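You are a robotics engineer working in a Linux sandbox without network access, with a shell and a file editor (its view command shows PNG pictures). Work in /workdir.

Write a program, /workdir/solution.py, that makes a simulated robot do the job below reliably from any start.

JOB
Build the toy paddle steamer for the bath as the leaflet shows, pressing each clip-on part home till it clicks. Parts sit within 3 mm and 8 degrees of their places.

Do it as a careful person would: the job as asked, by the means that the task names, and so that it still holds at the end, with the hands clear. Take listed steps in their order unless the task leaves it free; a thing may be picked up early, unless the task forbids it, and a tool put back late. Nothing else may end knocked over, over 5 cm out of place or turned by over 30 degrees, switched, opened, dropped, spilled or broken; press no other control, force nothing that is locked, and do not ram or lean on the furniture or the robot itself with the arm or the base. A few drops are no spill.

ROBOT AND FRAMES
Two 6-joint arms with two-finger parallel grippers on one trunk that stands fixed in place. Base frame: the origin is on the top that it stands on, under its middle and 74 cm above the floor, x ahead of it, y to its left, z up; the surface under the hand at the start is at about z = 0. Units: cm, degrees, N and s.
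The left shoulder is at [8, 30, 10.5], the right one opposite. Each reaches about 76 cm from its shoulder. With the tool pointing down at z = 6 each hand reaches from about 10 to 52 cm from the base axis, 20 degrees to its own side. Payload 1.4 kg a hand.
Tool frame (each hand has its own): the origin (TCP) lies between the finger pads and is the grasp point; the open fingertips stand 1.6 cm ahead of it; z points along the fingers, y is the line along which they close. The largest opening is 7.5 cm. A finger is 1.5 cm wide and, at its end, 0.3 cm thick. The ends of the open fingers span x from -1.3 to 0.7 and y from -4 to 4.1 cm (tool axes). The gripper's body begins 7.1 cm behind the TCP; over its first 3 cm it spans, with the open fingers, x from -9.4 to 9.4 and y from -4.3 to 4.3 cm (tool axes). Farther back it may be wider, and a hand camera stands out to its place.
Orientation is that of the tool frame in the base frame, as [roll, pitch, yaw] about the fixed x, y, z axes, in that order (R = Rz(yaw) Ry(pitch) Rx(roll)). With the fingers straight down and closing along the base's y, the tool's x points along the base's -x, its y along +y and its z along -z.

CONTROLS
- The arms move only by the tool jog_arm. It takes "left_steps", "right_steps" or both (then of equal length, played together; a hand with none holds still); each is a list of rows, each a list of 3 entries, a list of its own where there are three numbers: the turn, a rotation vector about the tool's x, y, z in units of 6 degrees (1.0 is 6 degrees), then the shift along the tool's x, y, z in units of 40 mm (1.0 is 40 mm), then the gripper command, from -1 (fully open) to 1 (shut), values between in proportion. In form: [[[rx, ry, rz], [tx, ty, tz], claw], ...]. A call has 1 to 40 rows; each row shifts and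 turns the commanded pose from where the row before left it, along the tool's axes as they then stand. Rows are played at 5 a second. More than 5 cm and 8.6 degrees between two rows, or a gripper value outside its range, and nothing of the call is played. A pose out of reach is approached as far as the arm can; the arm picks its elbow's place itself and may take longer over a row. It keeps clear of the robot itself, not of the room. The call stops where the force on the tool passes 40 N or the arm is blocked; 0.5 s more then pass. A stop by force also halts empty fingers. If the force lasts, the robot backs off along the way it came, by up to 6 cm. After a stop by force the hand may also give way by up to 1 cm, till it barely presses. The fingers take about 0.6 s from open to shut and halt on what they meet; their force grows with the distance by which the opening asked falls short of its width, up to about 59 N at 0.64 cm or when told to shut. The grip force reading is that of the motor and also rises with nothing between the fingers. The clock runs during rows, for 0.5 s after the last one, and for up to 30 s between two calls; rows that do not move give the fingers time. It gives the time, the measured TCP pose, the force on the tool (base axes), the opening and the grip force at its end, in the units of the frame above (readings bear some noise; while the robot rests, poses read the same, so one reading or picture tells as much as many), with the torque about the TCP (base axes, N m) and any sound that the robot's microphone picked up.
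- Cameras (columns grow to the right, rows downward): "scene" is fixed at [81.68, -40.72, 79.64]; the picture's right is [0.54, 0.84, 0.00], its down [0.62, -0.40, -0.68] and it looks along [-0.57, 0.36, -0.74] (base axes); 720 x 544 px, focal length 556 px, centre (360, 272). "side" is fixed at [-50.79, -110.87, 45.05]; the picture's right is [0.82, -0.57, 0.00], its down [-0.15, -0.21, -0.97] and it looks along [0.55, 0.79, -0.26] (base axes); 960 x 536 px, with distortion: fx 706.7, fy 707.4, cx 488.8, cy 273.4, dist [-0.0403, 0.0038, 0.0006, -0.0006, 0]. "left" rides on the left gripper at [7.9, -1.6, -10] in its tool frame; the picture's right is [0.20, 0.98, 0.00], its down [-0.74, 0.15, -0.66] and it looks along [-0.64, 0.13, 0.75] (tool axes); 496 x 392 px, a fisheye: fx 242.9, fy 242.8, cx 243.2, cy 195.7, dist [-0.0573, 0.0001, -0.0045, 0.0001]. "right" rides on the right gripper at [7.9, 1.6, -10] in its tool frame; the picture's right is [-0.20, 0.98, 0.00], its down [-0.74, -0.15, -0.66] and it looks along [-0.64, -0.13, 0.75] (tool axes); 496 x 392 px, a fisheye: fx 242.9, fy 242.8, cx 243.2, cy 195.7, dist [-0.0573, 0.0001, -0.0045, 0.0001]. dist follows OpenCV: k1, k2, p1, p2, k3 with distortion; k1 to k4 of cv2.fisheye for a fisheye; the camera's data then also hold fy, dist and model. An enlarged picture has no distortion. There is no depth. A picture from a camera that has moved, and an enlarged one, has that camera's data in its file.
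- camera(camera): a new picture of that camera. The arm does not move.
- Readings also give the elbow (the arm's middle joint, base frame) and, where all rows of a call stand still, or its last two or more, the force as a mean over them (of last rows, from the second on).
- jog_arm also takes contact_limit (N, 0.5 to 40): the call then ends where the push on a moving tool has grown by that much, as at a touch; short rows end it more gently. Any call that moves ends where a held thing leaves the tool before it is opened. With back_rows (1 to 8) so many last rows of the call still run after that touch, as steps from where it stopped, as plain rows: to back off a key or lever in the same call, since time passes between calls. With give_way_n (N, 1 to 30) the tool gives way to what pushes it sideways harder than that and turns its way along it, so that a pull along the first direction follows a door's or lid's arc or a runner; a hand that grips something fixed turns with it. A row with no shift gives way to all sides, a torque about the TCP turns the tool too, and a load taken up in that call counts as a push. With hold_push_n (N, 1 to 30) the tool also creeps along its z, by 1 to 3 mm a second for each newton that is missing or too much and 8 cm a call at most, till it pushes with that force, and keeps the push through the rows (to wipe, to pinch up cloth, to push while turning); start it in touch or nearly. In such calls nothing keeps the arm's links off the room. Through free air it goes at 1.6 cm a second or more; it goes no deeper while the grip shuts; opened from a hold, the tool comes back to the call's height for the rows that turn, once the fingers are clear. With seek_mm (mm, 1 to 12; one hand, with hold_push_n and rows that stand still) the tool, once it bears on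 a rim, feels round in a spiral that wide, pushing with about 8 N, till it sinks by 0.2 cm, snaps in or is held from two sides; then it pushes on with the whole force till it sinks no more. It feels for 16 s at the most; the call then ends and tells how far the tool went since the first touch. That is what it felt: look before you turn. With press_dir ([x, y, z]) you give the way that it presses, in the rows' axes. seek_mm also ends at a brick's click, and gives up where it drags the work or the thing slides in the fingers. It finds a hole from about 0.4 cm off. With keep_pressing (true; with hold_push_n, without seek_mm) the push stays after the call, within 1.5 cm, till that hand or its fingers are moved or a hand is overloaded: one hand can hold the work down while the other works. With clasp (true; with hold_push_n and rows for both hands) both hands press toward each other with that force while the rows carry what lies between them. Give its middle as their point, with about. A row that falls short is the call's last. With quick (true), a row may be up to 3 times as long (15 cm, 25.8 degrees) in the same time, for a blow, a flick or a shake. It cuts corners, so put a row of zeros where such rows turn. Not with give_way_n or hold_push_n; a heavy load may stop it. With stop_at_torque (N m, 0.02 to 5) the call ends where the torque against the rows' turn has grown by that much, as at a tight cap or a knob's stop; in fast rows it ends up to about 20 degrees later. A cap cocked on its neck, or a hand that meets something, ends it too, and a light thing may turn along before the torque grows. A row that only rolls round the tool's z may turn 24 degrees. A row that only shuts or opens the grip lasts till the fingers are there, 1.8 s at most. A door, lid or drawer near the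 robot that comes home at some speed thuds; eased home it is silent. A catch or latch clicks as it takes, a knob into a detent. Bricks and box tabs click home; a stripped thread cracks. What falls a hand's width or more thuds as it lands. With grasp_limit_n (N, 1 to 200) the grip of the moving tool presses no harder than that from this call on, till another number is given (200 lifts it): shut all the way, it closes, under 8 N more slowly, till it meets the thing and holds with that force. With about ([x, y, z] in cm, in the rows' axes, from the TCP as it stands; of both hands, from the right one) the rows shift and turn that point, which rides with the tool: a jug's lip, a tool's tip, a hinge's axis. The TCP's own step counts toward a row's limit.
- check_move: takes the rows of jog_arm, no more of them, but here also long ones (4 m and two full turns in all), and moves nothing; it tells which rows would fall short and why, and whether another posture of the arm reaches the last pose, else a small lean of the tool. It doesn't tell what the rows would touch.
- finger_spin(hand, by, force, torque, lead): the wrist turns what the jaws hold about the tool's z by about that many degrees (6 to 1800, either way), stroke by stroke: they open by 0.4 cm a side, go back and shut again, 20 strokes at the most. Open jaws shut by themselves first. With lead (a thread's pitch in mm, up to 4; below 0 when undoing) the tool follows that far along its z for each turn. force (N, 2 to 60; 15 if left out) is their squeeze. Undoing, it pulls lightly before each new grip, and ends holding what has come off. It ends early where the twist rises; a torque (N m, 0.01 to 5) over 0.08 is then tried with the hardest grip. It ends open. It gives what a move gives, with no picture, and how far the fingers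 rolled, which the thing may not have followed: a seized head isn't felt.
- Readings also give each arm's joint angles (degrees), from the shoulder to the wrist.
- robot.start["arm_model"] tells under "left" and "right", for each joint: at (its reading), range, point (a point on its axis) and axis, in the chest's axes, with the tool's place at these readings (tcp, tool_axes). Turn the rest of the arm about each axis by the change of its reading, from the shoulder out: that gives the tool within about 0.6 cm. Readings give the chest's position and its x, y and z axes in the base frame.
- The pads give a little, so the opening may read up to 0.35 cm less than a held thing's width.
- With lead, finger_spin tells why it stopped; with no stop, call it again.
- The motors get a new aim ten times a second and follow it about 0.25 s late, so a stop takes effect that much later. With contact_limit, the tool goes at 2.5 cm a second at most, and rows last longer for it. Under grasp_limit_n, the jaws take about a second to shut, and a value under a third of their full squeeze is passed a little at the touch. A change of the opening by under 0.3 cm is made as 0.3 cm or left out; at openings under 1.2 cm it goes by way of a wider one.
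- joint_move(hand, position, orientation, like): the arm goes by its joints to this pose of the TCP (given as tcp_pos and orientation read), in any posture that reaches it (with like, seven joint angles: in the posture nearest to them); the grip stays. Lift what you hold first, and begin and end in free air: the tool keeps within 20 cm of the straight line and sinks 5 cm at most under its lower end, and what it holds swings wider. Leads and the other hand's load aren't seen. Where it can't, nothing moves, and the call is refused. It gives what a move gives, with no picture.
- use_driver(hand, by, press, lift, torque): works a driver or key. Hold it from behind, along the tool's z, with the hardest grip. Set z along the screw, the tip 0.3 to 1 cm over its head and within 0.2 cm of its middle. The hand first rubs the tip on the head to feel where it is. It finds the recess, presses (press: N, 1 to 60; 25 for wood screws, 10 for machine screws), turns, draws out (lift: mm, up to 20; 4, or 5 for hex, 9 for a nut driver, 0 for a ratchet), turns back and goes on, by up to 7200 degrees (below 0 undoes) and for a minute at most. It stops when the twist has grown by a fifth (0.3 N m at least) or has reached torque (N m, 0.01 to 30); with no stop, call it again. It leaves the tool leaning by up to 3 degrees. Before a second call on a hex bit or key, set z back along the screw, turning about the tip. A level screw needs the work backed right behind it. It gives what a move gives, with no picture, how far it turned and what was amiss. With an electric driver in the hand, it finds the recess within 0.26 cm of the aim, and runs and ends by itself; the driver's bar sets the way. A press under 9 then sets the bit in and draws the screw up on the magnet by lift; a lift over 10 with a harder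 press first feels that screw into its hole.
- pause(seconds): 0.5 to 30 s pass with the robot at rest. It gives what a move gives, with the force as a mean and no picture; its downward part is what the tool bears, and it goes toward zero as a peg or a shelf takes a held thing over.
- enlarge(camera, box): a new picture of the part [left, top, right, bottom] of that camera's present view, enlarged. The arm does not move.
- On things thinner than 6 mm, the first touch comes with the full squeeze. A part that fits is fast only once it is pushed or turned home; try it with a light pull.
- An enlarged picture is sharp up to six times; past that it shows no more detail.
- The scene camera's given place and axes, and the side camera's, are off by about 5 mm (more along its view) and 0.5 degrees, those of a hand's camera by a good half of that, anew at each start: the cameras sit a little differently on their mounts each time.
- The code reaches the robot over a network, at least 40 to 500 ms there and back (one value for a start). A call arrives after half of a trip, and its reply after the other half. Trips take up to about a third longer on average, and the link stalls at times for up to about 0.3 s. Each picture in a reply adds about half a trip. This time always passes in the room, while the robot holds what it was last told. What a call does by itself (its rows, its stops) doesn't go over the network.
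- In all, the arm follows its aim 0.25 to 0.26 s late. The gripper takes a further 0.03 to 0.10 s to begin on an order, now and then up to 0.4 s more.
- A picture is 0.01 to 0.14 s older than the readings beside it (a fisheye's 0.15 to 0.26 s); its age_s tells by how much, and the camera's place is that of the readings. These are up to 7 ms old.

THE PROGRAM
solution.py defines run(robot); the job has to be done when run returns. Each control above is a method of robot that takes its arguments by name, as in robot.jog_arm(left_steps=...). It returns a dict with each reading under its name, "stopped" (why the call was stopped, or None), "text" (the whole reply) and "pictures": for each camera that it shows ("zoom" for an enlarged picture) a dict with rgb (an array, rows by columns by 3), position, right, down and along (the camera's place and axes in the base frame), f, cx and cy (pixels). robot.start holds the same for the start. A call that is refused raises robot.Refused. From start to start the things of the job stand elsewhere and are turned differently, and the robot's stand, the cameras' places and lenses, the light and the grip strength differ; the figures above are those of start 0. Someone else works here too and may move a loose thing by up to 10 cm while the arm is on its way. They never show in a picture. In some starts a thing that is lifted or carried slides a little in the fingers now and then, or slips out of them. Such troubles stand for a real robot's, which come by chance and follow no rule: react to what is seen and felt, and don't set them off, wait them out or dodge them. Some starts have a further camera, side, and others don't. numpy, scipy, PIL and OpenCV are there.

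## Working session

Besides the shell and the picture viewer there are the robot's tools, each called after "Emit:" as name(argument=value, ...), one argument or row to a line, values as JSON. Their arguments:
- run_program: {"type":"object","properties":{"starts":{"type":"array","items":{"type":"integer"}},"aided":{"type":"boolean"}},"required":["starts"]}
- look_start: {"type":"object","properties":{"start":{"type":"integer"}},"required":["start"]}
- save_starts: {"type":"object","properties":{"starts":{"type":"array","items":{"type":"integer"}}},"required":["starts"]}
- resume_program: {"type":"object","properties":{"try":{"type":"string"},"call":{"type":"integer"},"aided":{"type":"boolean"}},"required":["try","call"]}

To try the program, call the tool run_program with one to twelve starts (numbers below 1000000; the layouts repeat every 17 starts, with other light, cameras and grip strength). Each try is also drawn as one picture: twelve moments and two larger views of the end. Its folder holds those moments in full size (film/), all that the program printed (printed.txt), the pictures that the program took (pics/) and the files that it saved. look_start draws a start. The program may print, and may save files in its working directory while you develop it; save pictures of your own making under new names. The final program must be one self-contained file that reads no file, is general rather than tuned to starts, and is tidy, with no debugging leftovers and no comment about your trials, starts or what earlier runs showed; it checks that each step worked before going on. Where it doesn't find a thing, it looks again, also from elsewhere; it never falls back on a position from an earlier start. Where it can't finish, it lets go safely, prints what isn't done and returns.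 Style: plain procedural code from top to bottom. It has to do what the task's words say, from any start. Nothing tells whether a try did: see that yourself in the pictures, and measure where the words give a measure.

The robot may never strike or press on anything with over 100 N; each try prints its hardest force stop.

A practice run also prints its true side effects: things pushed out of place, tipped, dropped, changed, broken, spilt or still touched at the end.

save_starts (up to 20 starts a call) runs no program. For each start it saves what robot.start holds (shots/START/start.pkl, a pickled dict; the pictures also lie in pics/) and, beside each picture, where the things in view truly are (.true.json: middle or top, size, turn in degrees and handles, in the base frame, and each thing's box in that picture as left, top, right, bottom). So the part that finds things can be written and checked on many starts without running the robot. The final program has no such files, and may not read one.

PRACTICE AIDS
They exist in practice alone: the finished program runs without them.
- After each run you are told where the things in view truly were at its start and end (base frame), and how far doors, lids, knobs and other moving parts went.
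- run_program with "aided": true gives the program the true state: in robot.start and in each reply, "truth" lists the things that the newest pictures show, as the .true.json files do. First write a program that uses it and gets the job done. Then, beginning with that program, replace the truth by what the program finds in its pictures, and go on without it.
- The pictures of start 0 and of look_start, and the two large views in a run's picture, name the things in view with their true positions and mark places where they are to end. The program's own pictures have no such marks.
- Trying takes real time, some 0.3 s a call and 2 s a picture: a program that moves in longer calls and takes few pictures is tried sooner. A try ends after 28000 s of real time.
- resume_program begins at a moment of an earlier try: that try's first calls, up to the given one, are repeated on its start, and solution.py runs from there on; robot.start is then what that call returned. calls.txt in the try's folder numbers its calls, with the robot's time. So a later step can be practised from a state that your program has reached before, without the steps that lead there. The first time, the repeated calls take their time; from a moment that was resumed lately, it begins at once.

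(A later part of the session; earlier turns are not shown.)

```bash
cd /workdir; cat p/65_hold.py p/70_seat.py
```

```text
# ---------------------------------------------------------------- taking a part and setting it down

# The joints' stiffness in N cm for each radian, and turns that take up the play of those that a descent leaves alone.
STIFFNESS = np.array([28000, 28000, 25000, 930, 930, 930])
PLAY = np.array([0.7, 0, 0, 0, -1.3, 1.3])


def come_down(arm, goal, opening=None):
    """Brings the tool down onto a pose nearby with the play of each joint taken up the same way every time."""
    q = posture(arm, goal) + arm["lag"]
    high = raised(arm, q, RUN_UP)
    if jog(arm, [high + PLAY, high + PLAY, high, *np.linspace(high, q, 5)[1:]], opening, cm=1.5, degrees=4):
        arm["lag"] += np.clip(arm["aim"] - arm["q"] - arm["lag"], -3, 3) * (0.6 if arm["lag"].any() else 1)


def bear(arm, goal, point=None, push=None, cm=0.3):
    """Commands the tool to a pose, and beyond it so far that it pushes on a point with this force."""
    q = posture(arm, goal)
    give = 0 if push is None else np.degrees(jacobian(arm, point, q).T @ push / STIFFNESS)
    return jog(arm, [q + arm["lag"] + give], cm=cm, degrees=5 * cm, rest=0)


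def feel_down(arm, goal, lowest, step=0.3):
    """Lowers the tool toward a pose, to this height above it at most. Tells whether it came to bear on something."""
    free, height = [min(arm["force"][2], 3), 1], tool(arm)[2, 3] - goal[2, 3]
    while height > lowest + 0.02:
        height = max(height - step, lowest)
        arrived = bear(arm, shift(0, 0, height) @ goal)
        off = tool(arm)[:3, 3] - goal[:3, 3]
        note("      down %.2f" % height, off, arm["force"])  #DEV
        if not arrived or arm["force"][2] > np.mean(free) + 3 or off[2] > height + 0.45:
            return True
        free.append(arm["force"][2])
    return False


def rise_by(arm, height):
    """Lifts the tool straight up."""
    steps = int(np.ceil(height / 1.5))
    return jog(arm, [raised(arm, arm["aim"], height * (k + 1) / steps) for k in range(steps)], cm=1.5, rest=0)


def clear_height(kind, T, hand):
    """How far the hand has to rise from its pose till the fingertips are above the part."""
    return np.clip(apply(T, SHAPES[kind]["V"])[:, 2].max() - apply(hand, HAND[:8, :3])[:, 2].min(), 0.6, 5) + 0.4


def roomy(field, hand, width, least):
    """An opening that leaves room round a part of this width: generous, unless the fingers would then touch something."""
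    openings = np.minimum(width + np.linspace(2.2, least, 5), WIDEST)
    gaps = hand_clearance(field, np.array([hand] * 5), openings)
    return openings[np.argmax(np.minimum(gaps, 0.5) + 0.25 * (openings - width))]


def distrust(move):
    """Makes the grasps like this move's dearer."""
    part, G = move["part"], grasps(move["part"]["kind"])[0]
    like = np.exp(((G[:, :3, :3] * move["grasp"][:3, :3]).sum((1, 2)) - 3) / 0.1)
    part["failed"] = part["failed"] + np.outer([2 if arm is move["arm"] else 1 for arm in move["arms"]], like)


def reach_for(world, move):
    """Brings the open fingers round a part, guided by the camera. Gives the part's pose, or nothing if that fails."""
    part, arm, width = move["part"], move["arm"], move["width"]
    kind, planned, goal = part["kind"], part["T"], move["start"] @ move["grasp"]
    over = clear_height(kind, planned, goal)
    make_way(world, arm)
    if not allowed(arm, goal) or not travel(world, arm, raised(arm, posture(arm, goal), over + 2.0), width + 2.5):
        return distrust(move)
    arm["lag"] = np.zeros(6)
    look_round(world, arm, middle_of(kind, planned), part)
    field = room(world, part)
    for k in range(5):
        seen = look_at(world, arm, part, 0.3 if k else 0.8)
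        if part["T"] is None or not alike(kind, part["T"], planned, 1.0, 10):
            return None
        goal = nearest_twin(kind, part["T"], move["start"]) @ move["grasp"]
        opening = roomy(field, goal, width, ROOM_TO_TAKE)
        gap = hand_clearance(field, goal[None], np.array([opening]))[0]
        above = tool(arm, raised(arm, posture(arm, goal), over))
        off = norm(difference(tool(arm), above, np.zeros(3))[3:5])
        note("   off", difference(tool(arm), above, np.zeros(3))[3:], "gap %.2f" % gap, "spare %.1f" % (opening - width), seen)  #DEV
        if k and off < 0.1 + 0.08 * (opening - width) + 0.15 * max(k - 2, 0) and gap > -0.2:
            break
        if k == 4 or gap < -0.2 or leeway(posture(arm, goal)) < -0.5:
            return distrust(move)
        come_down(arm, above, opening)
    if over > 1.2:
        jog(arm, [raised(arm, posture(arm, goal), h) + arm["lag"] for h in np.linspace(over, 0.8, 4)[1:]], cm=0.6, rest=0)
    if feel_down(arm, goal, 0, 0.45) and tool(arm)[2, 3] > goal[2, 3] + 0.55:
        note("BLOCKED on the way down")  #DEV
        rise_by(arm, over + 1)
        look_at(world, arm, part, 0.8)
        return distrust(move)
    if tool(arm)[2, 3] > goal[2, 3] + 0.1 and arm["force"][2] < 4:
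        bear(arm, shift(0, 0, goal[2, 3] - tool(arm)[2, 3]) @ goal)
    note("at grasp", difference(tool(arm), goal, np.zeros(3))[3:], arm["force"])  #DEV
    return goal @ inv(move["grasp"])


def take(world, move):
    """Picks a part up as planned. Tells whether it is in the hand; if not, its pose is renewed or forgotten."""
    part, arm, width, bite = move["part"], move["arm"], move["width"], move["grasp"]
    T = reach_for(world, move)
    if T is None:
        return False
    grip = inv(tool(arm)) @ T
    jog(arm, [], width - 0.25, rest=2)
    jog(arm, [], 0, rest=2)
    note("closed", "gap %.2f width %.2f" % (arm["gap"], width), arm["reply"][arm["hand"] + "_gripper_force"], arm["force"])  #DEV
    point, line = apply(grip, bite[:3, 3]), grip[:3, :3] @ bite[:3, 1]
    grip = nudge(grip, np.r_[rotvec(turn_between(line, [0, np.sign(line[1]), 0])), 0, -point[1], 0], point)
    part.update(T=None, grip=grip, taken=middle_of(part["kind"], grip), width=width)
    part["bite"] = bite  #DEV
    arm["held"] = part
    if abs(arm["gap"] - width) < 0.5:
        rise_by(arm, 2.5)
        if still_held(world, arm):
            note("grip off plan", np.degrees(difference(part["grip"], inv(bite), SHAPES[part["kind"]]["middle"])[:3]), difference(part["grip"], inv(bite), SHAPES[part["kind"]]["middle"])[3:])  #DEV
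            return True
    else:
        let_go(world, arm)
        look_at(world, arm, part, 0.8)
    distrust(move)
    return False


def dropped(arm):
    """Tells whether the fingers have closed on nothing; the part that they held is then forgotten."""
    part = arm["held"]
    if part and arm["gap"] < 0.4 * part["width"] - 0.05:
        note("DROPPED", part["kind"])  #DEV
        arm["held"] = None
        lose(part, tool(arm) @ part.pop("grip"))
    return arm["held"] is None


def still_held(world, arm):
    """Tells whether the part is in the hand, and renews its pose there."""
    if arm["held"] and look_in_hand(world, arm):
        arm["held"]["width"] = min(arm["held"]["width"], arm["gap"] + 0.35)
    return not dropped(arm)


def let_go(world, arm):
    """Opens the fingers and lifts them off the part."""
    part, field = arm["held"], room(world)
    part["T"], arm["held"] = tool(arm) @ part.pop("grip"), None
    jog(arm, [], roomy(field, tool(arm), max(part["width"], arm["gap"]), ROOM_TO_LEAVE), rest=3)
    rise_by(arm, clear_height(part["kind"], part["T"], tool(arm)) + 0.8)


def holding(arm, end, height=0):
    """The tool's pose at which the held part is this high above the pose end."""
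    return shift(0, 0, height) @ end @ inv(arm["held"]["grip"])


def held_off(arm, end):
    """The turn and the shift by which the held part lies off the pose end."""
    return difference(tool(arm) @ arm["held"]["grip"], end, np.zeros(3))


def suited(world, move, end):
    """The twin of the pose end that suits the grip as it really is, and whether the hand has room there."""
    arm, step, kind = move["arm"], move["step"], move["part"]["kind"]
    ends = end @ twins(kind)
    if kind in ROUND or kind == "shaft":
        spins = [pose(rot(np.radians(a) * np.eye(3)[1 if kind == "shaft" else 2])) for a in range(-14, 15, 2)]
        ends = (ends[:, None] @ np.array(spins)).reshape(-1, 4, 4)
    tools, field = ends @ inv(arm["held"]["grip"]), room(world)
    turn = np.sqrt(np.maximum(3 - (tools[:, :3, :3] * (end @ move["grasp"])[:3, :3]).sum((1, 2)), 0))
    gap = np.minimum(hand_clearance(field, tools, np.full(len(ends), move["width"] + ROOM_TO_LEAVE)), 0.3)
    above = shift(0, 0, step["entry"] + HOVER if step else 1) @ tools
    free = np.minimum(leeway(posture(arm, tools)), leeway(posture(arm, above)))
    k = np.argmin(turn - 3 * gap - 0.15 * np.minimum(free, 3) + 9 * ((gap < -0.15) | (free < -0.5)))
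    note("   suited turn %.2f gap %.2f free %.1f" % (turn[k], gap[k], free[k]))  #DEV
    return ends[k], gap[k] > -0.15 and free[k] > -0.5


def set_down(world, move, end, anyhow=False):
    """Sets the held part down on the table or board, at the pose end. Tells whether the hand is empty."""
    arm, part = move["arm"], move["part"]
    if not travel(world, arm, raised(arm, posture(arm, holding(arm, end)), 2.8)):
        return dropped(arm)
    look_round(world, arm, end[:3, 3], part)
    if not still_held(world, arm):
        return True
    end, fits = suited(world, dict(move, step=None), end)
    if anyhow and not fits:
        end = move["start"] @ move["grasp"] @ part["grip"]
    elif not fits:
        return False
    arm["lag"] = np.zeros(6)
    come_down(arm, holding(arm, end, 1.0))
    if feel_down(arm, holding(arm, end), -1.2, 0.25):
        bear(arm, shift(0, 0, -0.1) @ tool(arm))
    if not dropped(arm):
        let_go(world, arm)
        look_at(world, arm, part, 0.5)
    return True


def put_back(world, move):
    """Sets the held part down on a free spot in a pose that the hand can give it, or else where it was taken."""
    arm, part, field = move["arm"], move["part"], room(world)
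    kind = part["kind"]
    distrust(move)
    if dropped(arm):
        return
    ends = np.array([move["start"]] + [pose(rz(a), spot) @ rest @ twin for spot in free_spots(world, field, kind, None)
                                       for rest in rests(kind) for a in range(0, 360, 30) for twin in twins(kind)])
    prices = hand_prices(arm, field, ends @ inv(part["grip"]), np.full(len(ends), move["width"] + ROOM_TO_LEAVE), 2)
    note("PUT BACK", kind, prices.min())  #DEV
    prices[0] += 9
    for k in np.argsort(prices)[:3]:
        if prices[k] < np.inf and set_down(world, dict(move, grasp=inv(part["grip"])), ends[k]):
            return
    if not set_down(world, move, move["start"] @ move["grasp"] @ part["grip"], True):
        let_go(world, arm)


# ---------------------------------------------------------------- putting a part on the boat

# The parts that clip on: the height of their tops, and the opening of the fingertips that press on them.
CLIPS = dict(mast=(9.19, 0), lantern=(3.9, 0), knob=(2.8, 0), cabin=(2.98, 0), guard=(2.98, 0), wheelhouse=(2.99, 0),
             funnel=(4.6, 1.45), roof=(1.5, 0), flag=(2.0, 0))
TIP = np.array([-0.05, 0, FINGER[0, 0]])

# The most that the wrist is asked to bear, in N cm, and how far the arm bends unread, in cm for each N.
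WRIST_TORQUE, FLEX = 300, 0.021


def base_of(world, step):
    """The seated part that takes the step's part."""
    seat = seat_of(world, step)[:3, 3]
    return min((part for part in world["parts"] if part["seated"] and part["kind"] == step["onto"]),
               key=lambda part: norm(part["T"][:3, 3] - seat))


def seek(arm):
    """Lets the tool feel round for the hole on whose rim it bears."""
    down = (inv(chain(arm["q"])[6]) @ chain(posture(arm, shift(0, 0, -0.3) @ tool(arm)))[6])[:3, 3]
    before = tool(arm)  #DEV
    jog(arm, [], rest=3, hold_push_n=9, seek_mm=4, press_dir=unit(down).tolist())
    note("   SEEK", (tool(arm) - before)[:3, 3], arm["force"], "tool z", tool(arm)[:3, 2])  #DEV
    arm.update(aim=arm["q"] + arm["lag"], adrift=True)


def next_aim(misses):
    """The offset from a seat that is likeliest to go in, after these offsets didn't."""
    grid = np.stack(np.meshgrid(*[np.linspace(-0.5, 0.5, 41)] * 2), -1).reshape(-1, 2)
    odds = np.exp(-0.5 * (norm(grid) / 0.17) ** 2)
    for miss in misses:
        odds *= 1 - 0.6 * np.exp(-0.5 * (norm(grid - miss) / 0.1) ** 2)
    return grid[odds.argmax()]


def line_up(world, arm, step, end, aim):
    """Hovers the held part over the pose end, offset by aim. Gives the pose under it, or nothing if it can't get there."""
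    kind, entry, seen = step["kind"], step["entry"], shift(*aim) @ end
    point, reach = end[:3, 3] + entry * UP, 0 if kind in ROUND else 0.5 * SHAPES[kind]["radius"]
    for k in range(7):
        come_down(arm, holding(arm, seen, entry + HOVER + 0.4 * (not arm["lag"].any())))
        if dropped(arm):
            return None
        seen = shift(*aim) @ look_at_boat(world, arm, base_of(world, step), point, max(8, SHAPES[kind]["radius"] + 4)) @ end
        off = held_off(arm, seen)
        note("   align", np.degrees(off[:3]), off[3:] - (entry + HOVER) * UP, arm["force"], arm["lag"])  #DEV
        if norm(off[3:5]) + reach * abs(off[2]) < 0.07 + 0.015 * k and off[5] > entry - 0.1:
            break
    return seen if norm(off[3:5]) < 0.5 else None


def press(world, arm, goal, point, forces, snaps):
    """Pushes on a point of the boat ever harder and then to and fro, till there is a snap. Tells whether there was one.

    The push aims inside the edge of the hull's bottom, so that it doesn't heel the boat over.
    """
    def height():
        return tool(arm)[2, 3] + FLEX * max(arm["force"][2], 0) - goal[2, 3]

    x, y, _ = apply(inv(world["boat"]), point)
    way, first = unit(apply(world["boat"], [x, np.clip(y, -3.8, 3.8), 0]) - point), height()
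    pushes, low = [force * way for force in forces], first
    pushes += [pushes[-1] + 2 * rz(a)[0] for a in (0, 180, 90, 270) if forces[-1] > 12]
    for push in pushes:
        if world["snap"] > snaps or low < first - 0.8 or not bear(arm, shift(0, 0, low) @ goal, point, push):
            break
        low = min(low, height() + 0.1)
        note("      press", norm(push), (tool(arm) - goal)[:3, 3], arm["force"], "low %.2f" % (low - first))  #DEV
    bear(arm, shift(0, 0, min(low, height()) - 0.05) @ goal, cm=0.5)
    return world["snap"] > snaps


def press_held(world, arm, end, snaps):
    """Presses the held part down on its seat, as hard as it needs and the wrist allows. Tells whether it snapped."""
    kind, point = arm["held"]["kind"], end[:3, 3]
    most = min(22 if kind in CLIPS else 10, WRIST_TORQUE / norm(jacobian(arm, point)[2, 3:]))
    return press(world, arm, holding(arm, end), point, np.linspace(most, 8, int(most / 4))[::-1], snaps)


def fit_on(world, move, end):
    """Feeds the held part onto its pin or into its socket, presses it down and lets go. Tells whether it went on.

    A part that is to be taken again is let go just above its seat, lest it clip on.
    """
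    arm, part, step = move["arm"], move["part"], move["step"]
    entry, base, radius = step["entry"], base_of(world, step), max(8, SHAPES[part["kind"]]["radius"] + 4)
    lowest, within = -0.8 if move["last"] else 0.4, max(0.55 * entry, entry - 0.35)

    def off_seat():
        look_in_hand(world, arm)
        return held_off(arm, look_at_boat(world, arm, base, end[:3, 3], radius, True) @ end)

    if not travel(world, arm, raised(arm, posture(arm, holding(arm, end)), entry + HOVER + RUN_UP + 0.5)):
        return False
    look_at_boat(world, arm, base, end[:3, 3], 20)
    arm["lag"], bias, misses, snaps = np.zeros(6), np.zeros(3), [], world["snap"]
    while len(misses) < 5 and still_held(world, arm):
        end, fits = suited(world, move, end)
        aim = bias + np.r_[next_aim([miss - bias[:2] for miss in misses]), 0]
        seen = line_up(world, arm, step, end, aim) if fits else None
        if seen is None:
            return False
        if entry < 1.5 or not feel_down(arm, holding(arm, seen), entry - 0.9):
            feel_down(arm, holding(arm, seen), lowest, 0.3 + 0.1 * (entry > 1.5))
        if dropped(arm):
            return False
        off = off_seat()
        note("   touch", np.degrees(off[:3]), off[3:], "entry", entry, "aim", aim, arm["force"])  #DEV
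        if misses and move["last"] and world["snap"] == snaps and off[5] - bias[2] > within:
            seek(arm)
            off = off_seat()
            note("   sought", np.degrees(off[:3]), off[3:], arm["force"])  #DEV
            seen[:2, 3] += held_off(arm, seen)[3:5]
        entered = off[5] - bias[2] < within and (part["kind"] in ROUND or abs(off[2]) < np.radians(4.5))
        if move["last"] and (entered or world["snap"] > snaps):
            part["fast"] = press_held(world, arm, seen, snaps)
            if dropped(arm):
                return False
            entered = part["fast"] or off_seat()[5] - bias[2] < 0.4
            note("   pressed", part["fast"], entered)  #DEV
        if entered:
            let_go(world, arm)
            part["T"] = end
            return True
        if abs(off[5] - entry) < 0.4:
            sight = end[:3, 3] + entry * UP - camera(arm)[:3, 3]
            bias += 0.6 * ((off[5] - entry) * sight / min(sight[2], -0.6 * norm(sight)) - bias)
        misses.append(off[3:5])
        note("MISS", part["kind"], len(misses), "bias", bias)  #DEV
        bear(arm, holding(arm, seen, entry + HOVER + 0.5), cm=0.6)
    return False


def is_on(world, arm, part, seat):
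    """Tells whether the part is seen on its seat; if not, its pose is renewed or forgotten."""
    kind, shape, others = part["kind"], SHAPES[part["kind"]], jaws(arm) + bodies(world, part)
    point = middle_of(kind, seat)
    sure = locate(world, arm, hand_view(arm, point, max(9, shape["radius"] + 4)), boat_marks(world, part), point)
    view = hand_view(arm, point, shape["radius"] + 1.5)
    keep("on_" + kind, view, others, kind=kind, expected=seat, tool=tool(arm))  #DEV
    free = refit(view, kind, seat, spread(4, 0.3), 0.4, others)
    near = max((fit([view], [(shape, HERE)], T, spread((1, 1, 15), (0.02, 0.02, 0.1)), 0.2, others, np.zeros(3), seat, 500)
                for T in [seat] + ([free["T"]] if free else [])), key=lambda r: r["support"])
    off = difference(nearest_twin(kind, near["T"], seat), seat, np.zeros(3))
    colour = colour_match(view, shape, near["T"], others)[0]
    note("IS ON?", kind, "%.2f free %.2f colour %.2f" % (near["support"], free["support"] if free else 0, colour), np.degrees(off[:3]), off[3:], sure, part["fast"])  #DEV
    plain = near["support"] > free["support"] - 0.12 if free else near["support"] + colour > 0.8
    if part["fast"] or plain and norm(off[3:] / (0.3, 0.3, 0.4)) < (1 if sure else 1.5) and np.degrees(norm(off[:3])) < 7:
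        return True
    if free:
        part.update(T=free["T"], seated=False)
    else:
        lose(part, seat)
    return False


def carry(world, move):
    """Makes one planned move of a part, which is marked as seated if that brought it home."""
    part, arm = move["part"], move["arm"]
    part["moves"] += 1
    if not take(world, move):
        return
    end, fits = suited(world, move, move["end"])
    if fits and not move["step"]:
        set_down(world, move, end)
    elif fits and fit_on(world, move, end):
        part["seated"] = is_on(world, arm, part, part["T"]) and move["last"]
    if arm["held"]:
        put_back(world, move)
    if part["T"] is not None and not alike(part["kind"], part["T"], move["start"], 2, 20):
        part["failed"] = 0


def pressing_poses(world, part, point, opening):
    """A few good poses of either hand for pressing on a point of a part with the fingertips, the best first."""
    field, options = room(world, part), []
    for arm in world["arms"].values():
        outward = np.degrees(np.arctan2(*(point - arm["shoulder"][:3, 3])[1::-1]))
        turns = [rz(outward) @ ry(90 - lean) @ rz(sway) @ rx(roll) @ TOOL[:3, :3]
                 for lean in range(0, 45, 4) for sway in (-10, 0, 10) for roll in range(-105, 106, 15)]
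        tools = np.array([pose(R, point - R @ TIP) for R in turns])
        prices = (hand_prices(arm, field, tools, np.full(len(tools), opening), 2) + 2 * seating_prices(arm, tools, point)
                  + (3 + 20 * opening) * tools[:, 2, 1] ** 2)
        options += [(prices[k] + 0.1 * n, arm, tools[k]) for n, k in enumerate(np.argsort(prices)[:12:6])]
    return [option[1:] for option in sorted(options, key=lambda option: option[0]) if option[0] < np.inf]


def press_home(world, part):
    """Presses on a seated part with the fingertips, in one way and then in another, till it snaps or is off its seat."""
    top, opening = CLIPS[part["kind"]]
    point = apply(part["T"], [1.2 * (part["kind"] == "cabin"), 0, top])
    for arm, goal in pressing_poses(world, part, point, opening)[:2]:
        note("press plan", part["kind"], arm["hand"], "tool z", goal[:3, 2], posture(arm, goal))  #DEV
        make_way(world, arm)
        if not travel(world, arm, raised(arm, posture(arm, goal), 2.5), opening):
            continue
        arm["lag"], snaps = np.zeros(6), world["snap"]
        seen = look_at_boat(world, arm, part, point, 20)
        for k in range(5):
            come_down(arm, shift(0, 0, 0.7) @ seen @ goal)
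            seen = look_at_boat(world, arm, part, point, 8)
            off = norm((tool(arm) - seen @ goal)[:2, 3])
            note("   align", (tool(arm) - seen @ goal)[:3, 3])  #DEV
            if off < 0.1 + 0.02 * k:
                break
        if off < 0.3:
            goal = shift(*apply(seen, point) - point) @ goal
            feel_down(arm, goal, -0.7)
            part["fast"] = press(world, arm, goal, apply(goal, TIP), (12, 16, 20, 24, 28, 31), snaps)
        rise_by(arm, 2.5)
        if not is_on(world, arm, part, part["T"]) or part["fast"]:
            return
```

```bash
cd /workdir; cat p/80_job.py p/85_dev.py p/90_run.py; cat p/20_shapes.py
```

```text
# ---------------------------------------------------------------- the job

def last_step(part):
    return [step for step in LEAFLET if step["kind"] == part["kind"]][-1]


def put_aside(world, part):
    """Moves a loose part to a free spot. Tells whether there was a way to try."""
    move = plan_move(world, part, last_step(part), True)
    if move:
        carry(world, move)
    return bool(move)


def save_from_the_boat(world, step):
    """Moves the later parts aside that the growing boat would make hard to take."""
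    for part in loose_parts(world):
        if part["T"] is not None and part["kind"] != step["kind"] and part["moves"] < 3:
            x, y, _ = apply(inv(world["boat"]), middle_of(part["kind"], part["T"]))
            later = take_price(world, part, room(world, part, last_step(part))) if abs(x) < 18 and y > -12 else 0
            if later > 3 and later > take_price(world, part, room(world, part)) + 1.2:
                put_aside(world, part)


def clear_the_way(world, part, step, price):
    """Moves a loose part aside that keeps this one from being put on for less than the price. Tells if there was one."""
    ends = middle_of(part["kind"], part["T"]), seat_of(world, step)[:3, 3]
    near = [(norm(ends - middle_of(p["kind"], p["T"])).min() - SHAPES[p["kind"]]["radius"], p)
            for p in loose_parts(world) if p is not part and p["moves"] < 3]
    near = [p for distance, p in sorted(near, key=lambda pair: pair[0])[:5] if distance < 13]
    for gone in [[p] for p in near] + [near]:
        rest = dict(world, parts=[p for p in world["parts"] if not any(p is other for other in gone)])
        freed = plan_move(rest, part, step)
        if freed and freed["price"] < price and any(put_aside(world, other) for other in gone):
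            return True
    return False


def on_the_seat(world, step):
    """The loose parts that lie where the step's part has to go."""
    points = apply(seat_of(world, step), skin(step["kind"])[:600])
    return [part for part in loose_parts(world)
            if norm(apply(part["T"], skin(part["kind"])[:300])[:, None] - points).min() < 0.3]


def find_again(world, part):
    """Looks for a part whose place isn't known: round its last place first, then everywhere."""
    kind, last = part["kind"], part["last"]
    note("FIND", kind, last)  #DEV
    part["last"] = None
    for choice in range(3 if last is not None else 0):
        if part["T"] is None:
            point = np.r_[last[:2], min(last[2], room(world)["layers"][cells(CORNER, CELLS, last)][0] + 1)]
            arm = view_from_above(world, point, 6, choice)
            for place in [point] + sightings(world, arm, kind, point):
                score, _, T = identify(world, arm, [kind], place, 1.5, True)
                if score > SURE:
                    part["T"] = T
                    return
                if score > FAINT:
                    world["leads"].append((score, kind, middle_of(kind, T)))
            follow_leads(world)
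    for lookouts in (LOOKOUTS, MORE_LOOKOUTS):
        for arm in world["arms"].values():
            if part["T"] is None:
                survey(world, arm, lookouts, True)
                follow_leads(world)


def inspect(world, part, choice):
    """Renews the poses of a part and its neighbours from a clear view."""
    point = middle_of(part["kind"], part["T"])
    arm = view_from_above(world, point, SHAPES[part["kind"]]["radius"], choice)
    look_round(world, arm, point, part)
    look_at(world, arm, part, 0.8)


def candidates(world, step):
    """The loose parts that may serve for a step. Lost parts are looked for first."""
    for part in missing(world):
        if part["T"] is None and (part["last"] is not None or part["kind"] == step["kind"] and part["searches"] < 2):
            part["searches"] += part["last"] is None
            find_again(world, part)
    for part in loose_parts(world):
        if part["kind"] == step["kind"] == "ballast":
            right_side_up(world, part)
    blocking = on_the_seat(world, step)
    for part in blocking:
        if part["kind"] != step["kind"] and part["T"] is not None:
            put_aside(world, part)
    return ([part for part in blocking if part["kind"] == step["kind"] and part["T"] is not None]
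            or [part for part in loose_parts(world) if part["kind"] == step["kind"]])


def do_step(world, step):
    """Gets a part of the step's kind onto its seat, and home if it clips on. Gives that part, or nothing."""
    looks, seatings = 0, 0
    for _ in range(14):
        parts = candidates(world, step)
        move = min(filter(None, (plan_move(world, part, step) for part in parts)), key=lambda m: m["price"], default=None)
        price = move["price"] if move else np.inf
        if price > 11 and any(clear_the_way(world, part, step, min(price - 3, 30)) for part in parts):
            continue
        if move:
            part = move["part"]
            carry(world, move)
            if part["seated"] and step["kind"] in CLIPS and not part["fast"]:
                press_home(world, part)
                seatings += 1
                part["seated"] &= part["fast"] or seatings > 1
            if part["seated"]:
                return part
        elif looks == 4:
            return None
        else:
            note("NO PLAN", step["kind"])  #DEV
            if parts:
                inspect(world, parts[looks % len(parts)], looks)
            looks += 1
    return None
import pickle
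np.set_printoptions(precision=2, suppress=True, linewidth=200)
DEV = dict(n=0, world=None, t0=time.time(), show=True)


def note(*a):
    w = DEV["world"]
    t = max(arm["reply"]["time_s"] for arm in w["arms"].values()) if w else 0
    with open("log.txt", "a") as f:
        print("%6.1f #%d c%.0f" % (t, DEV.get("call", 0), time.process_time()), *["%.2f" % x if isinstance(x, float) else x for x in a], file=f)


def rss():


def show(tag, view, bodies, others=()):
    if not DEV["show"]:
        return
    im = np.clip(view["image"] @ np.linalg.inv(OPPONENT).T, 0, 255).astype(np.uint8)
    if len(bodies):
        p = edge_points(view, bodies, others, 400)
        if len(p["uv"]):
            w, s = edge_peaks(view, p, 3)
            for uv, ok in zip(p["uv"] + .5, (s * np.exp(-.5 * (w / .8) ** 2)).sum(1) > .1):
                cv2.rectangle(im, (int(uv[0]), int(uv[1])), (int(uv[0]) + 1, int(uv[1]) + 1), (0, 255, 0) if ok else (255, 0, 255), -1)
    DEV["n"] += 1
    os.makedirs("d", exist_ok=True)
    cv2.imwrite("d/%03d_%s.jpg" % (DEV["n"], tag), im[:, :, ::-1], [cv2.IMWRITE_JPEG_QUALITY, 85])
    note("   pic", DEV["n"], tag)


def keep(tag, view, others=(), **data):
    names = {id(s): k for k, s in SHAPES.items()}; names.update({id(FINGERS[1]): 1, id(FINGERS[-1]): -1, id(PALM): "palm"})
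    os.makedirs("k", exist_ok=True); DEV["k"] = DEV.get("k", 0) + 1
    pickle.dump(dict(data, png=cv2.imencode(".png", DEV["rgb"])[1], view={k: v for k, v in view.items() if k != "image"}, call=DEV.get("call"),
                     others=[(names[id(s)], T) for s, T in others]), open("k/%03d_%s.pkl" % (DEV["k"], tag), "wb"))


def save(world, name="world.pkl"):
    robot = world["robot"]; world["call"] = DEV.get("call", 0); note("saved", name, "call", world["call"])
    for a in list(world["arms"].values()) + [world]: a["robot"] = None
    pickle.dump(world, open(name, "wb"))
    for a in list(world["arms"].values()) + [world]: a["robot"] = robot


def restore(robot, path):
    world = DEV["world"] = pickle.load(open(path, "rb"))
    world["robot"] = robot; robot.n = world.get("call", 0); world.setdefault("snap", 0); world.setdefault("pop", 0); world["ground"] = fixed_heights(world)
    for a in world["arms"].values(): a["robot"] = robot; a["world"] = world; a.setdefault("adrift", False)
    for p in world["parts"]: p.setdefault("moves", 0); p.setdefault("last", None); p.setdefault("searches", 0); p.setdefault("fast", p["seated"] and p["kind"] in CLIPS); p["failed"] = 0
    return world


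class Spy:
    """Logs what is unusual in the replies and keeps the truth."""
    KNOWN = ("tcp_pos", "orientation", "wrist_", "finger_gap", "gripper_force", "joint", "elbow", "chest", "time_s", "of its own", "mean force", "stops so far")

    def __init__(self, robot):
        self.robot, self.start, self.Refused, self.n = robot, robot.start, robot.Refused, 0

    def __getattr__(self, name):
        def call(**k):
            r = getattr(self.robot, name)(**k)
            self.n += 1; DEV["call"] = self.n
            if self.n > DEV.get("limit", 1e9) or os.path.exists("/workdir/STOP") or os.path.exists("STOP"): raise RuntimeError("dev limit")
            if "truth" in r: DEV["truth"] = r["truth"]
            odd = [l[:230] for l in r["text"].splitlines() if l.strip() and not l.startswith(("truth", "picture", "left_", "right_", "chest", "time_s", "stops so far")) and not any(x in l for x in ("cy of its own", "mean force", "joints allow")) and name != "check_move"]
            if odd: note("ODD", name, self.n, odd)
            return r
        return call
def run(robot):
    world = {}
    DEV["world"] = world; world["arms"] = {"left": dict(reply=robot.start)}  #DEV
    if RESUME: world = restore(robot, RESUME[0])  #DEV
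    if not RESUME and not set_up(robot, world):
        return
    for k, step in enumerate(LEAFLET):
        if RESUME and not RESUME[1] <= k < RESUME[2]: continue  #DEV
        save(world, "w%02d.pkl" % k)  #DEV
        note("STEP", k, step["kind"], "rss", rss())  #DEV
        if step["kind"] in ("motor", "cabin", "guard"):
            save_from_the_boat(world, step)
        DEV["limit"] = DEV["call"] + 420 if "call" in DEV else 1e9  #DEV
        part = do_step(world, step)
        DEV["limit"] = 1e9  #DEV
        note("RESULT", step["kind"], bool(part), "fast", part and part["fast"], world["snap"], world["pop"])  #DEV
        if not part:
            print("not done", step["kind"])
            if step["kind"] not in ("deck", "mast", "cabin", "guard", "wheelhouse", "motor"): continue  #DEV
            break
        if step["kind"] in CLIPS and not part["fast"]:
            print("no click", step["kind"])
    save(world, "w19.pkl")  #DEV
    for arm in world["arms"].values():
        travel(world, arm, own_side(arm, PARK))
# ---------------------------------------------------------------- the shapes, each with its foot at z = 0

STERN = [(-12.8, 0), (-12.51, 2.19), (-11.3, 3.71), (-9.53, 4.3)]
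BOW = [(13.09, 0), (11.5, 1.89), (9.0, 3.49), (6.11, 4.3)]


def both_sides(outline):
    return outline + [(x, -y) for x, y in outline if y]


def socket(x, a, b):
    ends, sides = box(a, a + 0.22, -b - 0.22, b + 0.22, 0.4, 1.12, "blue"), box(-a, a, b, b + 0.22, 0.4, 1.12, "blue")
    return [put(s, shift(x, 0, 0)) for s in twice(ends, sides)]


def hull_shape():
    top, aft, fore, beam, inner, slot, half = 3.96, STERN[-1][0], BOW[-1][0], 4.31, 3.9, -0.5, 0.36
    solids = [prism(both_sides(end), 0, top, "blue") for end in (STERN, BOW)]
    solids += [box(aft, fore, -inner, inner, 0, 0.4, "blue")]
    solids += mirrored(box(slot - half, slot + half, inner, beam, 0, 2.75, "blue"), *[
        slab([(end, 0), (slot + s * half, 0), (slot + s * half, top - 0.35), (slot + s * 0.55, top), (end, top)],
             inner, beam, "blue") for end, s in ((aft, -1), (fore, 1))])
    solids += [pin(x, 0, 0.29, top, top + 1.59, "blue") for x in (-10.9, 9.5)]
    return solids + socket(-6.9, 1.755, 1.555) + socket(3.5, 1.45, 1.45)


def deck_shape():
    top = 0.4
    solids = [prism(both_sides(STERN + BOW), 0, top, "tan")]
    for x in (-4.4, 3.4):
        solids += mirrored(box(x - 0.79, x + 0.79, 4.2, 6.59, 0.04, top, "tan"),
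                           pin(x, 5.5, 0.245, top, top + 0.69, "tan", 0.06))
    block = [(0.4 + i * (4.18 - u), j * (1.965 - v)) for i in (1, -1) for j in (1, -1)
             for u, v in ((0, 0.3), (0.03, 0.17), (0.1, 0.08), (0.18, 0.03), (0.3, 0))]
    solids += [prism(block, top, 1.56, "tan"),
               put(lathe([(1.17, top), (1.17, 0.9), (1.0, 0.9), (1.0, top)], "tan"), shift(6.98, 0, 0))]
    return solids + [put(spot(r, "none"), shift(x, 0, top)) for x, r in ((-10.9, 0.34), (-6.9, 0.43), (9.5, 0.34))]


def motor_shape():
    return [box(-1.6, 1.6, -1.4, 1.4, 0, 3.2, "green", 0.13), pin(0, 0, 0.25, 3.2, 5.4, "steel", 0.12)]


def ballast_shape():
    return [box(-1.29, 1.29, -1.29, 1.29, 0, 2.385, "steel")]


def shaft_shape():
    """The paddle shaft lies along y, with its axis at z = 0."""
    r, half, axle, inside, outside = 0.85, 3.74, 0.3, 4.8, 6.19
    tube = lathe([(axle, -inside), (axle, -half), (r - 0.08, -half), (r, 0.08 - half), (r, half - 0.08),
                  (r - 0.08, half), (axle, half), (axle, inside)], "white")
    disc = lathe([(0, inside), (0.4, inside), (0.4, 5.29), (1.9, 5.29), (1.9, 5.7), (0.4, 5.7), (0.4, outside),
                  (0, outside)], "red", 24)
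    blades = [put(box(-2.59, 2.59, inside, outside, -0.1, 0.1, "red"), pose(ry(a))) for a in range(0, 180, 30)]
    return [put(tube, pose(rx(-90)))] + mirrored(put(disc, pose(rx(-90))), *blades)


def mast_shape():
    return [lathe([(0, 1.5), (0.3, 1.5), (0.3, 0), (0.745, 0), (0.745, 1.99), (0.595, 2.45), (0.595, 5.5), (0.345, 5.5),
                   (0.345, 9.11), (0.265, 9.19), (0, 9.19)], "white")]


def lantern_shape():
    return [lathe([(0, 1.4), (0.32, 1.4), (0.32, 0), (0.685, 0), (0.685, 2.08), (0.785, 2.08), (0.785, 3.2),
                   (0.89, 3.2), (0.18, 3.9), (0, 3.9)], ["black"] * 4 + ["cream"] * 2 + ["black"] * 3)]


def barrel_shape():
    half = [(0, 0), (0.765, 0), (0.835, 0.31), (0.855, 0.6), (0.855, 0.795)]
    return [lathe(half + [(r, 2.6 - z) for r, z in half[::-1]],
                  ["brown"] * 3 + ["black", "brown", "black"] + ["brown"] * 3)]


def knob_shape():
    neck, top, corner = 1.38, 2.8, 0.42
    blade = [(i * (1.4 - corner + corner * np.cos(a)), z + j * corner * (np.sin(a) - 1))
             for i in (1, -1) for z, j in ((neck, -1), (top, 1)) for a in np.radians(np.arange(0, 91, 18))]
    return [lathe([(0, 1.2), (0.36, 1.2), (0.36, 0), (0.6, 0), (0.6, neck), (0, neck)], "yellow"),
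            slab(blade, -0.275, 0.275, "yellow")]


def cabin_shape():
    a, b, top = 4.65, 2.45, 2.98
    return ([box(-a, a, -b, b, 0, top, "white"), box(2.26, 3.94, -1.23, 1.23, top, top + 0.7, "white"),
             put(oblong(2 * a - 0.8, 2 * b - 0.8, "none"), pose(rx(180)))]
            + [pin(x, 0, 0.6, top, 4.0, "white", 0.1) for x in (-3.3, -0.3)]
            + twice(*[put(spot(0.43, "glass"), pose(rx(90), (1.7 * k, -b - 0.03, 1.99))) for k in range(-2, 3)]))


def guard_shape():
    arch = [(2.78, 0), (3.0, 0.17), (2.26, 1.16), (1.21, 1.81), (0, 2.04)]
    eye = lathe([(0.29, 0), (0.75, 0), (0.75, 0.78), (0.29, 0.78), (0.29, 0)], "yellow")
    return [slab(arch + [(-x, z) for x, z in arch[:-1]], -1.15, 1.15, "yellow"),
            put(oblong(5.3, 1.9, "none"), pose(rx(180))),
            lathe([(0.9, 1.6), (0.9, 2.08), (0, 2.08)], "yellow"), pin(0, 0, 0.44, 2.08, 2.98, "yellow")
            ] + twice(put(eye, shift(3.9, 0, 0)), box(2.5, 3.4, -0.45, 0.45, 0, 0.57, "yellow"))


def wheelhouse_shape():
    a, b, top = 1.29, 1.69, 2.38
    return ([box(-a, a, -b, b, 0, top, "teal"), pin(0, 0, 0.395, top, 2.99, "teal"),
             put(oblong(1.8, 2.6, "none"), pose(rx(180)))]
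            + twice(put(oblong(1.6, 0.81, "glass"), pose(rx(90), (0, -b - 0.01, 1.59))),
                    put(oblong(2.4, 0.81, "glass"), pose(rz(90) @ rx(90), (a + 0.01, 0, 1.59)))))


def funnel_shape():
    return [lathe([(0.7, 0), (1.0, 0), (1.0, 3.6), (1.045, 3.6), (1.045, 4.6), (0.635, 4.6), (0.635, 3.6),
                   (0.635, 0.07), (0.7, 0)], ["red"] * 2 + ["black"] * 4 + ["red"] * 2)]


def ring_shape():
    return [lathe([(0.675, 0), (1.117, 0), (1.297, 0.196), (1.297, 0.589), (1.117, 0.785), (0.675, 0.785),
                   (0.52, 0.63), (0.52, 0.155), (0.675, 0)], "orange")]


def roof_shape():
    return [lathe([(0, 0.7), (0.45, 0.7), (0.45, 0), (1.79, 0), (1.79, 0.79), (1.07, 1.18), (0.45, 1.43), (0, 1.5)],
                  "red", 32)]


def basket_shape():
    return [lathe([(0.41, 0), (1.045, 0), (1.045, 0.49), (1.14, 0.49), (1.14, 1.495), (0.84, 1.495), (0.84, 0.49),
                   (0.41, 0.49), (0.41, 0)], "black")]


def flag_shape():
    r = 0.695
    return [lathe([(0, 1.2), (0.4, 1.2), (0.4, 0.08), (0.46, 0), (r, 0), (r, 1.12), (r, 1.18), (r, 1.9), (0.565, 2.0),
                   (0, 2.0)], ["purple"] * 5 + ["none"] + ["purple"] * 3),
            slab([(-0.6, 0.5), (-0.6, 1.9), (-2.99, 1.18)], -0.04, 0.04, "purple")]


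MAST_PEG = (33, -10, 0)


def board_shape():
    """The board with its cradle, rails and pegs, in the boat's frame."""
    solids = [box(-39.44, 38.45, -20.97, 8.93, -0.9, 0, "wood"), put(oblong(76.42, 28.43, "mat"), shift(-0.5, -6.02, 0))]
    solids += mirrored(*[box(x - 0.78, x + 0.78, 4.39, 5.2, 0, 1.36, "wood") for x in (-8.0, 4.7)])
    solids += [box(x - 0.4, x + 0.4, -1.19, 1.19, 0, 1.36, "wood") for x in (-13.28, 13.58)]
    solids += [box(x - 0.28, x + 0.28, -5.6, 7.55, 0, 0.38, "wood") for x in (-22.8, -19.2)]
    solids += [box(x - 0.4, x + 0.4, -16.35, -11.4, 0, 0.8, "wood") for x in (-8.3, 6.7)]
    pegs = ((-29, -17, 0.4, 0.48), (-35, -17, 0.4, 0.48), (-22, -16, 0.3, 0.48), (-27, -9.5, 0.3, 0.78),
            (-35, -9.5, 0.25, 0.78), (-35, -2, 0.2, 0.78), (25, -3, 0.5, 0.78), (19.5, -3, 0.5, 0.78),
            (*MAST_PEG[:2], 0.25, 0.78))
    return solids + [pin(x, y, r, 0, high, "wood") for x, y, r, high in pegs]


# A finger in the tool's frame, with its pad at y = 0: z, then its back and front in x and its inside and outside in y.
FINGER = np.array([(1.33, -0.7, 0.61, 0, 0.24), (-1.6, -3.03, 0.76, 0.05, 0.655), (-5.9, -6.9, 1.0, 0.32, 2.3),
                   (-6.6, -9.4, 1.0, 0.37, 2.3)])


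def finger_shape():
    rings = [[(x, y, z) for x in (back, front) for y in (inner, outer)] for z, back, front, inner, outer in FINGER]
    return [convex(a + b, "hand") for a, b in zip(rings, rings[1:])]
```

```bash
cd /workdir; ls runs | tail -30; ls runs/029_start8 runs/029_start8/pics | head -40; grep -h " mount " runs/02[5-9]*/log.txt | grep -v pic | cut -c1-100; cat dev.py kd.py; df -h /workdir | tail -1
```

```text
019_start3
020_start1
020_start4
020_start5
020_start6
020_start7
020_start8
020_start9
021_start10
021_start11
021_start12
021_start13
021_start14
021_start15
021_start16
022_start10
023_start4
024_start4
025_start1
025_start10
025_start4
025_start7
025_start9
026_start0
028_start0
029_start1
029_start3
029_start6
029_start8
029_start9
runs/029_start8:
calls.txt
d
film
film.png
k
log.txt
pics
printed.txt
solution.py
w00.pkl
w01.pkl
w02.pkl
w03.pkl
w04.pkl
w05.pkl
w06.pkl
w07.pkl
w08.pkl
w09.pkl
w10.pkl
w19.pkl

runs/029_start8/pics:
000_left.json
000_left.png
000_right.json
000_right.png
000_scene.json
000_scene.png
000_side.json
000_side.png
005_zoom.json
005_zoom.png
006_zoom.json
006_zoom.png
007_zoom.json
007_zoom.png
009_zoom.json
009_zoom.png
   7.0 #4 c1 mount left 0.74 [ 0.38  0.05 -0.56]
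  70.0 #54 c15 mount right 0.48 [0.02 0.09 0.31]
   8.4 #4 c1 mount left 0.73 [-0.19  0.28  0.43]
  70.5 #49 c13 mount right 0.72 [ 0.01 -0.01  0.11]
   7.0 #4 c1 mount left 0.73 [ 0.07  0.22 -0.28]
  60.9 #46 c13 mount right 0.66 [-0.1  -0.08 -0.12]
   6.6 #4 c1 mount left 0.67 [ 0.21 -0.01 -0.06]
  66.1 #67 c19 mount right 0.66 [-0.2   0.21  0.5 ]
   7.2 #4 c1 mount left 0.70 [ 0.15  0.13 -0.09]
  71.6 #53 c14 mount right 0.73 [ 0.02  0.33 -0.01]
   7.0 #4 c1 mount left 0.74 [ 0.38  0.05 -0.56]
  69.4 #55 c13 mount right 0.74 [ 0.37  0.34 -0.21]
   6.9 #4 c0 mount left 0.68 [ 0.11 -0.08  0.23]
  66.9 #55 c14 mount right 0.69 [ 0.   -0.22  0.52]
   7.4 #4 c1 mount left 0.75 [-0.15  0.1  -0.1 ]
  56.4 #48 c12 mount right 0.76 [-0.18  0.16  0.02]
   6.7 #4 c0 mount left 0.53 [-0.35  0.08  0.23]
  59.2 #57 c14 mount right 0.75 [0.2  0.13 0.15]
   7.2 #4 c0 mount left 0.69 [ 0.16  0.13 -0.09]
  76.8 #65 c15 mount right 0.73 [0.02 0.33 0.  ]
# dev loader: from dev import *
import sys,glob,pickle,json,time,re,os
sys.path.insert(0,'/workdir/src')
for _f in sorted(glob.glob('/workdir/p/[0-9]*.py')): exec(compile(open(_f).read(),_f,'exec'))
from util import load,mosaic,crop,sheet,ortho,proj,back
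def note(*a):
    if DEV.get('verbose'): print(*a)
DEV['show']=False
def draw(view,bodies,others=(),rgb=None,k=1,count=1500):
    im=np.clip(view['image']@np.linalg.inv(OPPONENT).T,0,255).astype(np.uint8) if rgb is None else rgb.copy()
    im=cv2.resize(im,None,fx=k,fy=k,interpolation=cv2.INTER_CUBIC)
    p=edge_points(view,bodies,others,count)
    if len(p['uv']):
        w,s=edge_peaks(view,p,3);g=(s*np.exp(-.5*(w/.8)**2)).sum(1)>.1
        for uv,ok in zip((p['uv']+.5)*k,g): cv2.rectangle(im,(int(uv[0]),int(uv[1])),(int(uv[0])+(k>1),int(uv[1])+(k>1)),(0,255,0) if ok else (255,0,255),-1)
    return im
def label(im,t):
    im=np.ascontiguousarray(im);cv2.putText(im,t,(3,14),0,.45,(0,0,0),3);cv2.putText(im,t,(3,14),0,.45,(255,255,0),1);return im
def logs(ss=(0,1,4,7,10,12)): return {s:pickle.load(open(f'/workdir/runs/007_start{s}/log.pkl','rb')) for s in ss}
from dev import *
def loadk(f):
    d=pickle.load(open(f,'rb'));rgb=cv2.imdecode(d['png'],1);d['rgb']=rgb;d['file']=f
    v=d['view'];v['image']=cv2.GaussianBlur(rgb.astype(np.float32),(0,0),.7)@OPPONENT.T
    d['others']=[(FINGERS[n] if n in (1,-1) else PALM if n=='palm' else SHAPES[n],T) for n,T in d['others']]
    return d
def dumps(pat,run='025'): return sorted(glob.glob(f'/workdir/runs/{run}_start*/k/*_{pat}.pkl'))
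def first_after_pick(f):
    n=int(os.path.basename(f)[:3]);p=glob.glob(os.path.dirname(f)+'/%03d_*'%(n-1));return bool(p) and '_at_' in p[0] and p[0].split('_')[-1]==f.split('_')[-1]
/dev/vda        252G  8.5G   73G  11% /
```

```bash
cd /workdir; for d in runs/0{19,20,21,25,29}_*; do echo $d $(ls $d/pics 2>/dev/null | wc -l) $(grep -h " mount " $d/log.txt | grep -v pic | awk '{print $2,$5,$6}'); done; cat runs/029_start8/pics/005_zoom.json; head -8 runs/029_start8/calls.txt | cut -c1-200; cat src/util.py | head -30
```

```text
runs/019_start0 240 #4 left 0.68 #81 right 0.72
runs/019_start2 264 #4 left 0.72 #70 right 0.72
runs/019_start3 190 #4 left 0.68 #56 right 0.69
runs/020_start1 148 #4 left 0.73 #67 right 0.77
runs/020_start4 110 #4 left 0.73 #45 right 0.67
runs/020_start5 198 #4 left 0.70 #70 right 0.73
runs/020_start6 126 #4 left 0.74 #49 right 0.77
runs/020_start7 178 #4 left 0.68 #60 right 0.67
runs/020_start8 156 #4 left 0.53 #55 right 0.74
runs/020_start9 126 #4 left 0.71 #51 right 0.72
runs/021_start10 186 #4 left 0.71 #73 right 0.72
runs/021_start11 122 #4 left 0.75 #54 right 0.75
runs/021_start12 180 #4 left 0.76 #69 right 0.76
runs/021_start13 212 #4 left 0.73 #80 right 0.75
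runs/021_start14 160 #4 left 0.77 #56 right 0.73
runs/021_start15 178 #4 left 0.67 #57 right 0.77
runs/021_start16 314 #4 left 0.73 #74 right 0.69
runs/025_start1 2776 #4 left 0.74 #54 right 0.48
runs/025_start10 1080 #4 left 0.73 #49 right 0.72
runs/025_start4 2528 #4 left 0.73 #46 right 0.66
runs/025_start7 4036 #4 left 0.67 #67 right 0.66
runs/025_start9 2644 #4 left 0.70 #53 right 0.73
runs/029_start1 958 #4 left 0.74 #55 right 0.74
runs/029_start3 156 #4 left 0.68 #55 right 0.69
runs/029_start6 1038 #4 left 0.75 #48 right 0.76
runs/029_start8 980 #4 left 0.53 #57 right 0.75
runs/029_start9 992 #4 left 0.69 #65 right 0.73
{"position": [16.79, 20.55, 29.05], "right": [0.4435, 0.8873, -0.1265], "down": [0.2191, 0.0296, 0.9753], "along": [0.8691, -0.4602, -0.1813], "f": 309.3, "cx": 257.5, "cy": 207.3, "age_s": 0.212}1 3.4 s jog_arm
2 4.7 s jog_arm
3 6.7 s jog_arm
4 7.1 s enlarge
5 7.3 s enlarge
6 7.5 s enlarge
7 10.2 s jog_arm
8 10.6 s enlarge
import cv2,json,glob,numpy as np,os
def load(f):
    j=json.load(open(f[:-4]+'.json'))
    for k in('position','right','down','along'): j[k]=np.array(j[k])
    j['rgb']=cv2.imread(f)[:,:,::-1].copy();j['file']=f
    return j
def proj(p,X):
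    d=np.array(X,float)-p['position']; return np.stack([p['cx']+p['f']*(d@p['right'])/(d@p['along']),p['cy']+p['f']*(d@p['down'])/(d@p['along'])],-1)
def back(p,uv,z):
    d=p['along']+p['right']*(uv[0]-p['cx'])/p['f']+p['down']*(uv[1]-p['cy'])/p['f'];return p['position']+d*(z-p['position'][2])/d[2]
_m={}
def mosaic(run):
    if run in _m: return _m[run]
    ps=[load(f) for f in sorted(glob.glob(run+'/pics/*zoom.png'))]
    sc=load(sorted(glob.glob(run+'/pics/*scene.png'))[-1])
    big=cv2.resize(sc['rgb'],None,fx=6,fy=6,interpolation=cv2.INTER_CUBIC)
    P=dict(sc,rgb=big,f=sc['f']*6,cx=sc['cx']*6,cy=sc['cy']*6)
    for p in ps:
        if abs(p['f']/P['f']-1)>.01 or np.abs(p['position']-P['position']).max()>.1: continue
        u,v=int(round(P['cx']-p['cx'])),int(round(P['cy']-p['cy']));h,w=p['rgb'].shape[:2]
        u0,v0=max(u,0),max(v,0);u1,v1=min(u+w,big.shape[1]),min(v+h,big.shape[0])
        big[v0:v1,u0:u1]=p['rgb'][v0-v:v1-v,u0-u:u1-u]
    _m[run]=P;return P
def crop(p,X,size,out=360,asp=1.0):
    c=proj(p,X);s=size*p['f']/((np.array(X)-p['position'])@p['along']);k=out/s
    M=np.array([[k,0,out/2-k*c[0]],[0,k,out*asp/2-k*c[1]]])
    return dict(p,rgb=cv2.warpAffine(p['rgb'],M,(out,int(out*asp)),flags=cv2.INTER_CUBIC),f=p['f']*k,cx=k*p['cx']+M[0,2],cy=k*p['cy']+M[1,2])
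def sheet(ims,cols,f):
    h=max(i.shape[0] for i in ims);w=max(i.shape[1] for i in ims);rows=-(-len(ims)//cols)
    W=np.zeros((rows*h,cols*w,3),np.uint8)
```

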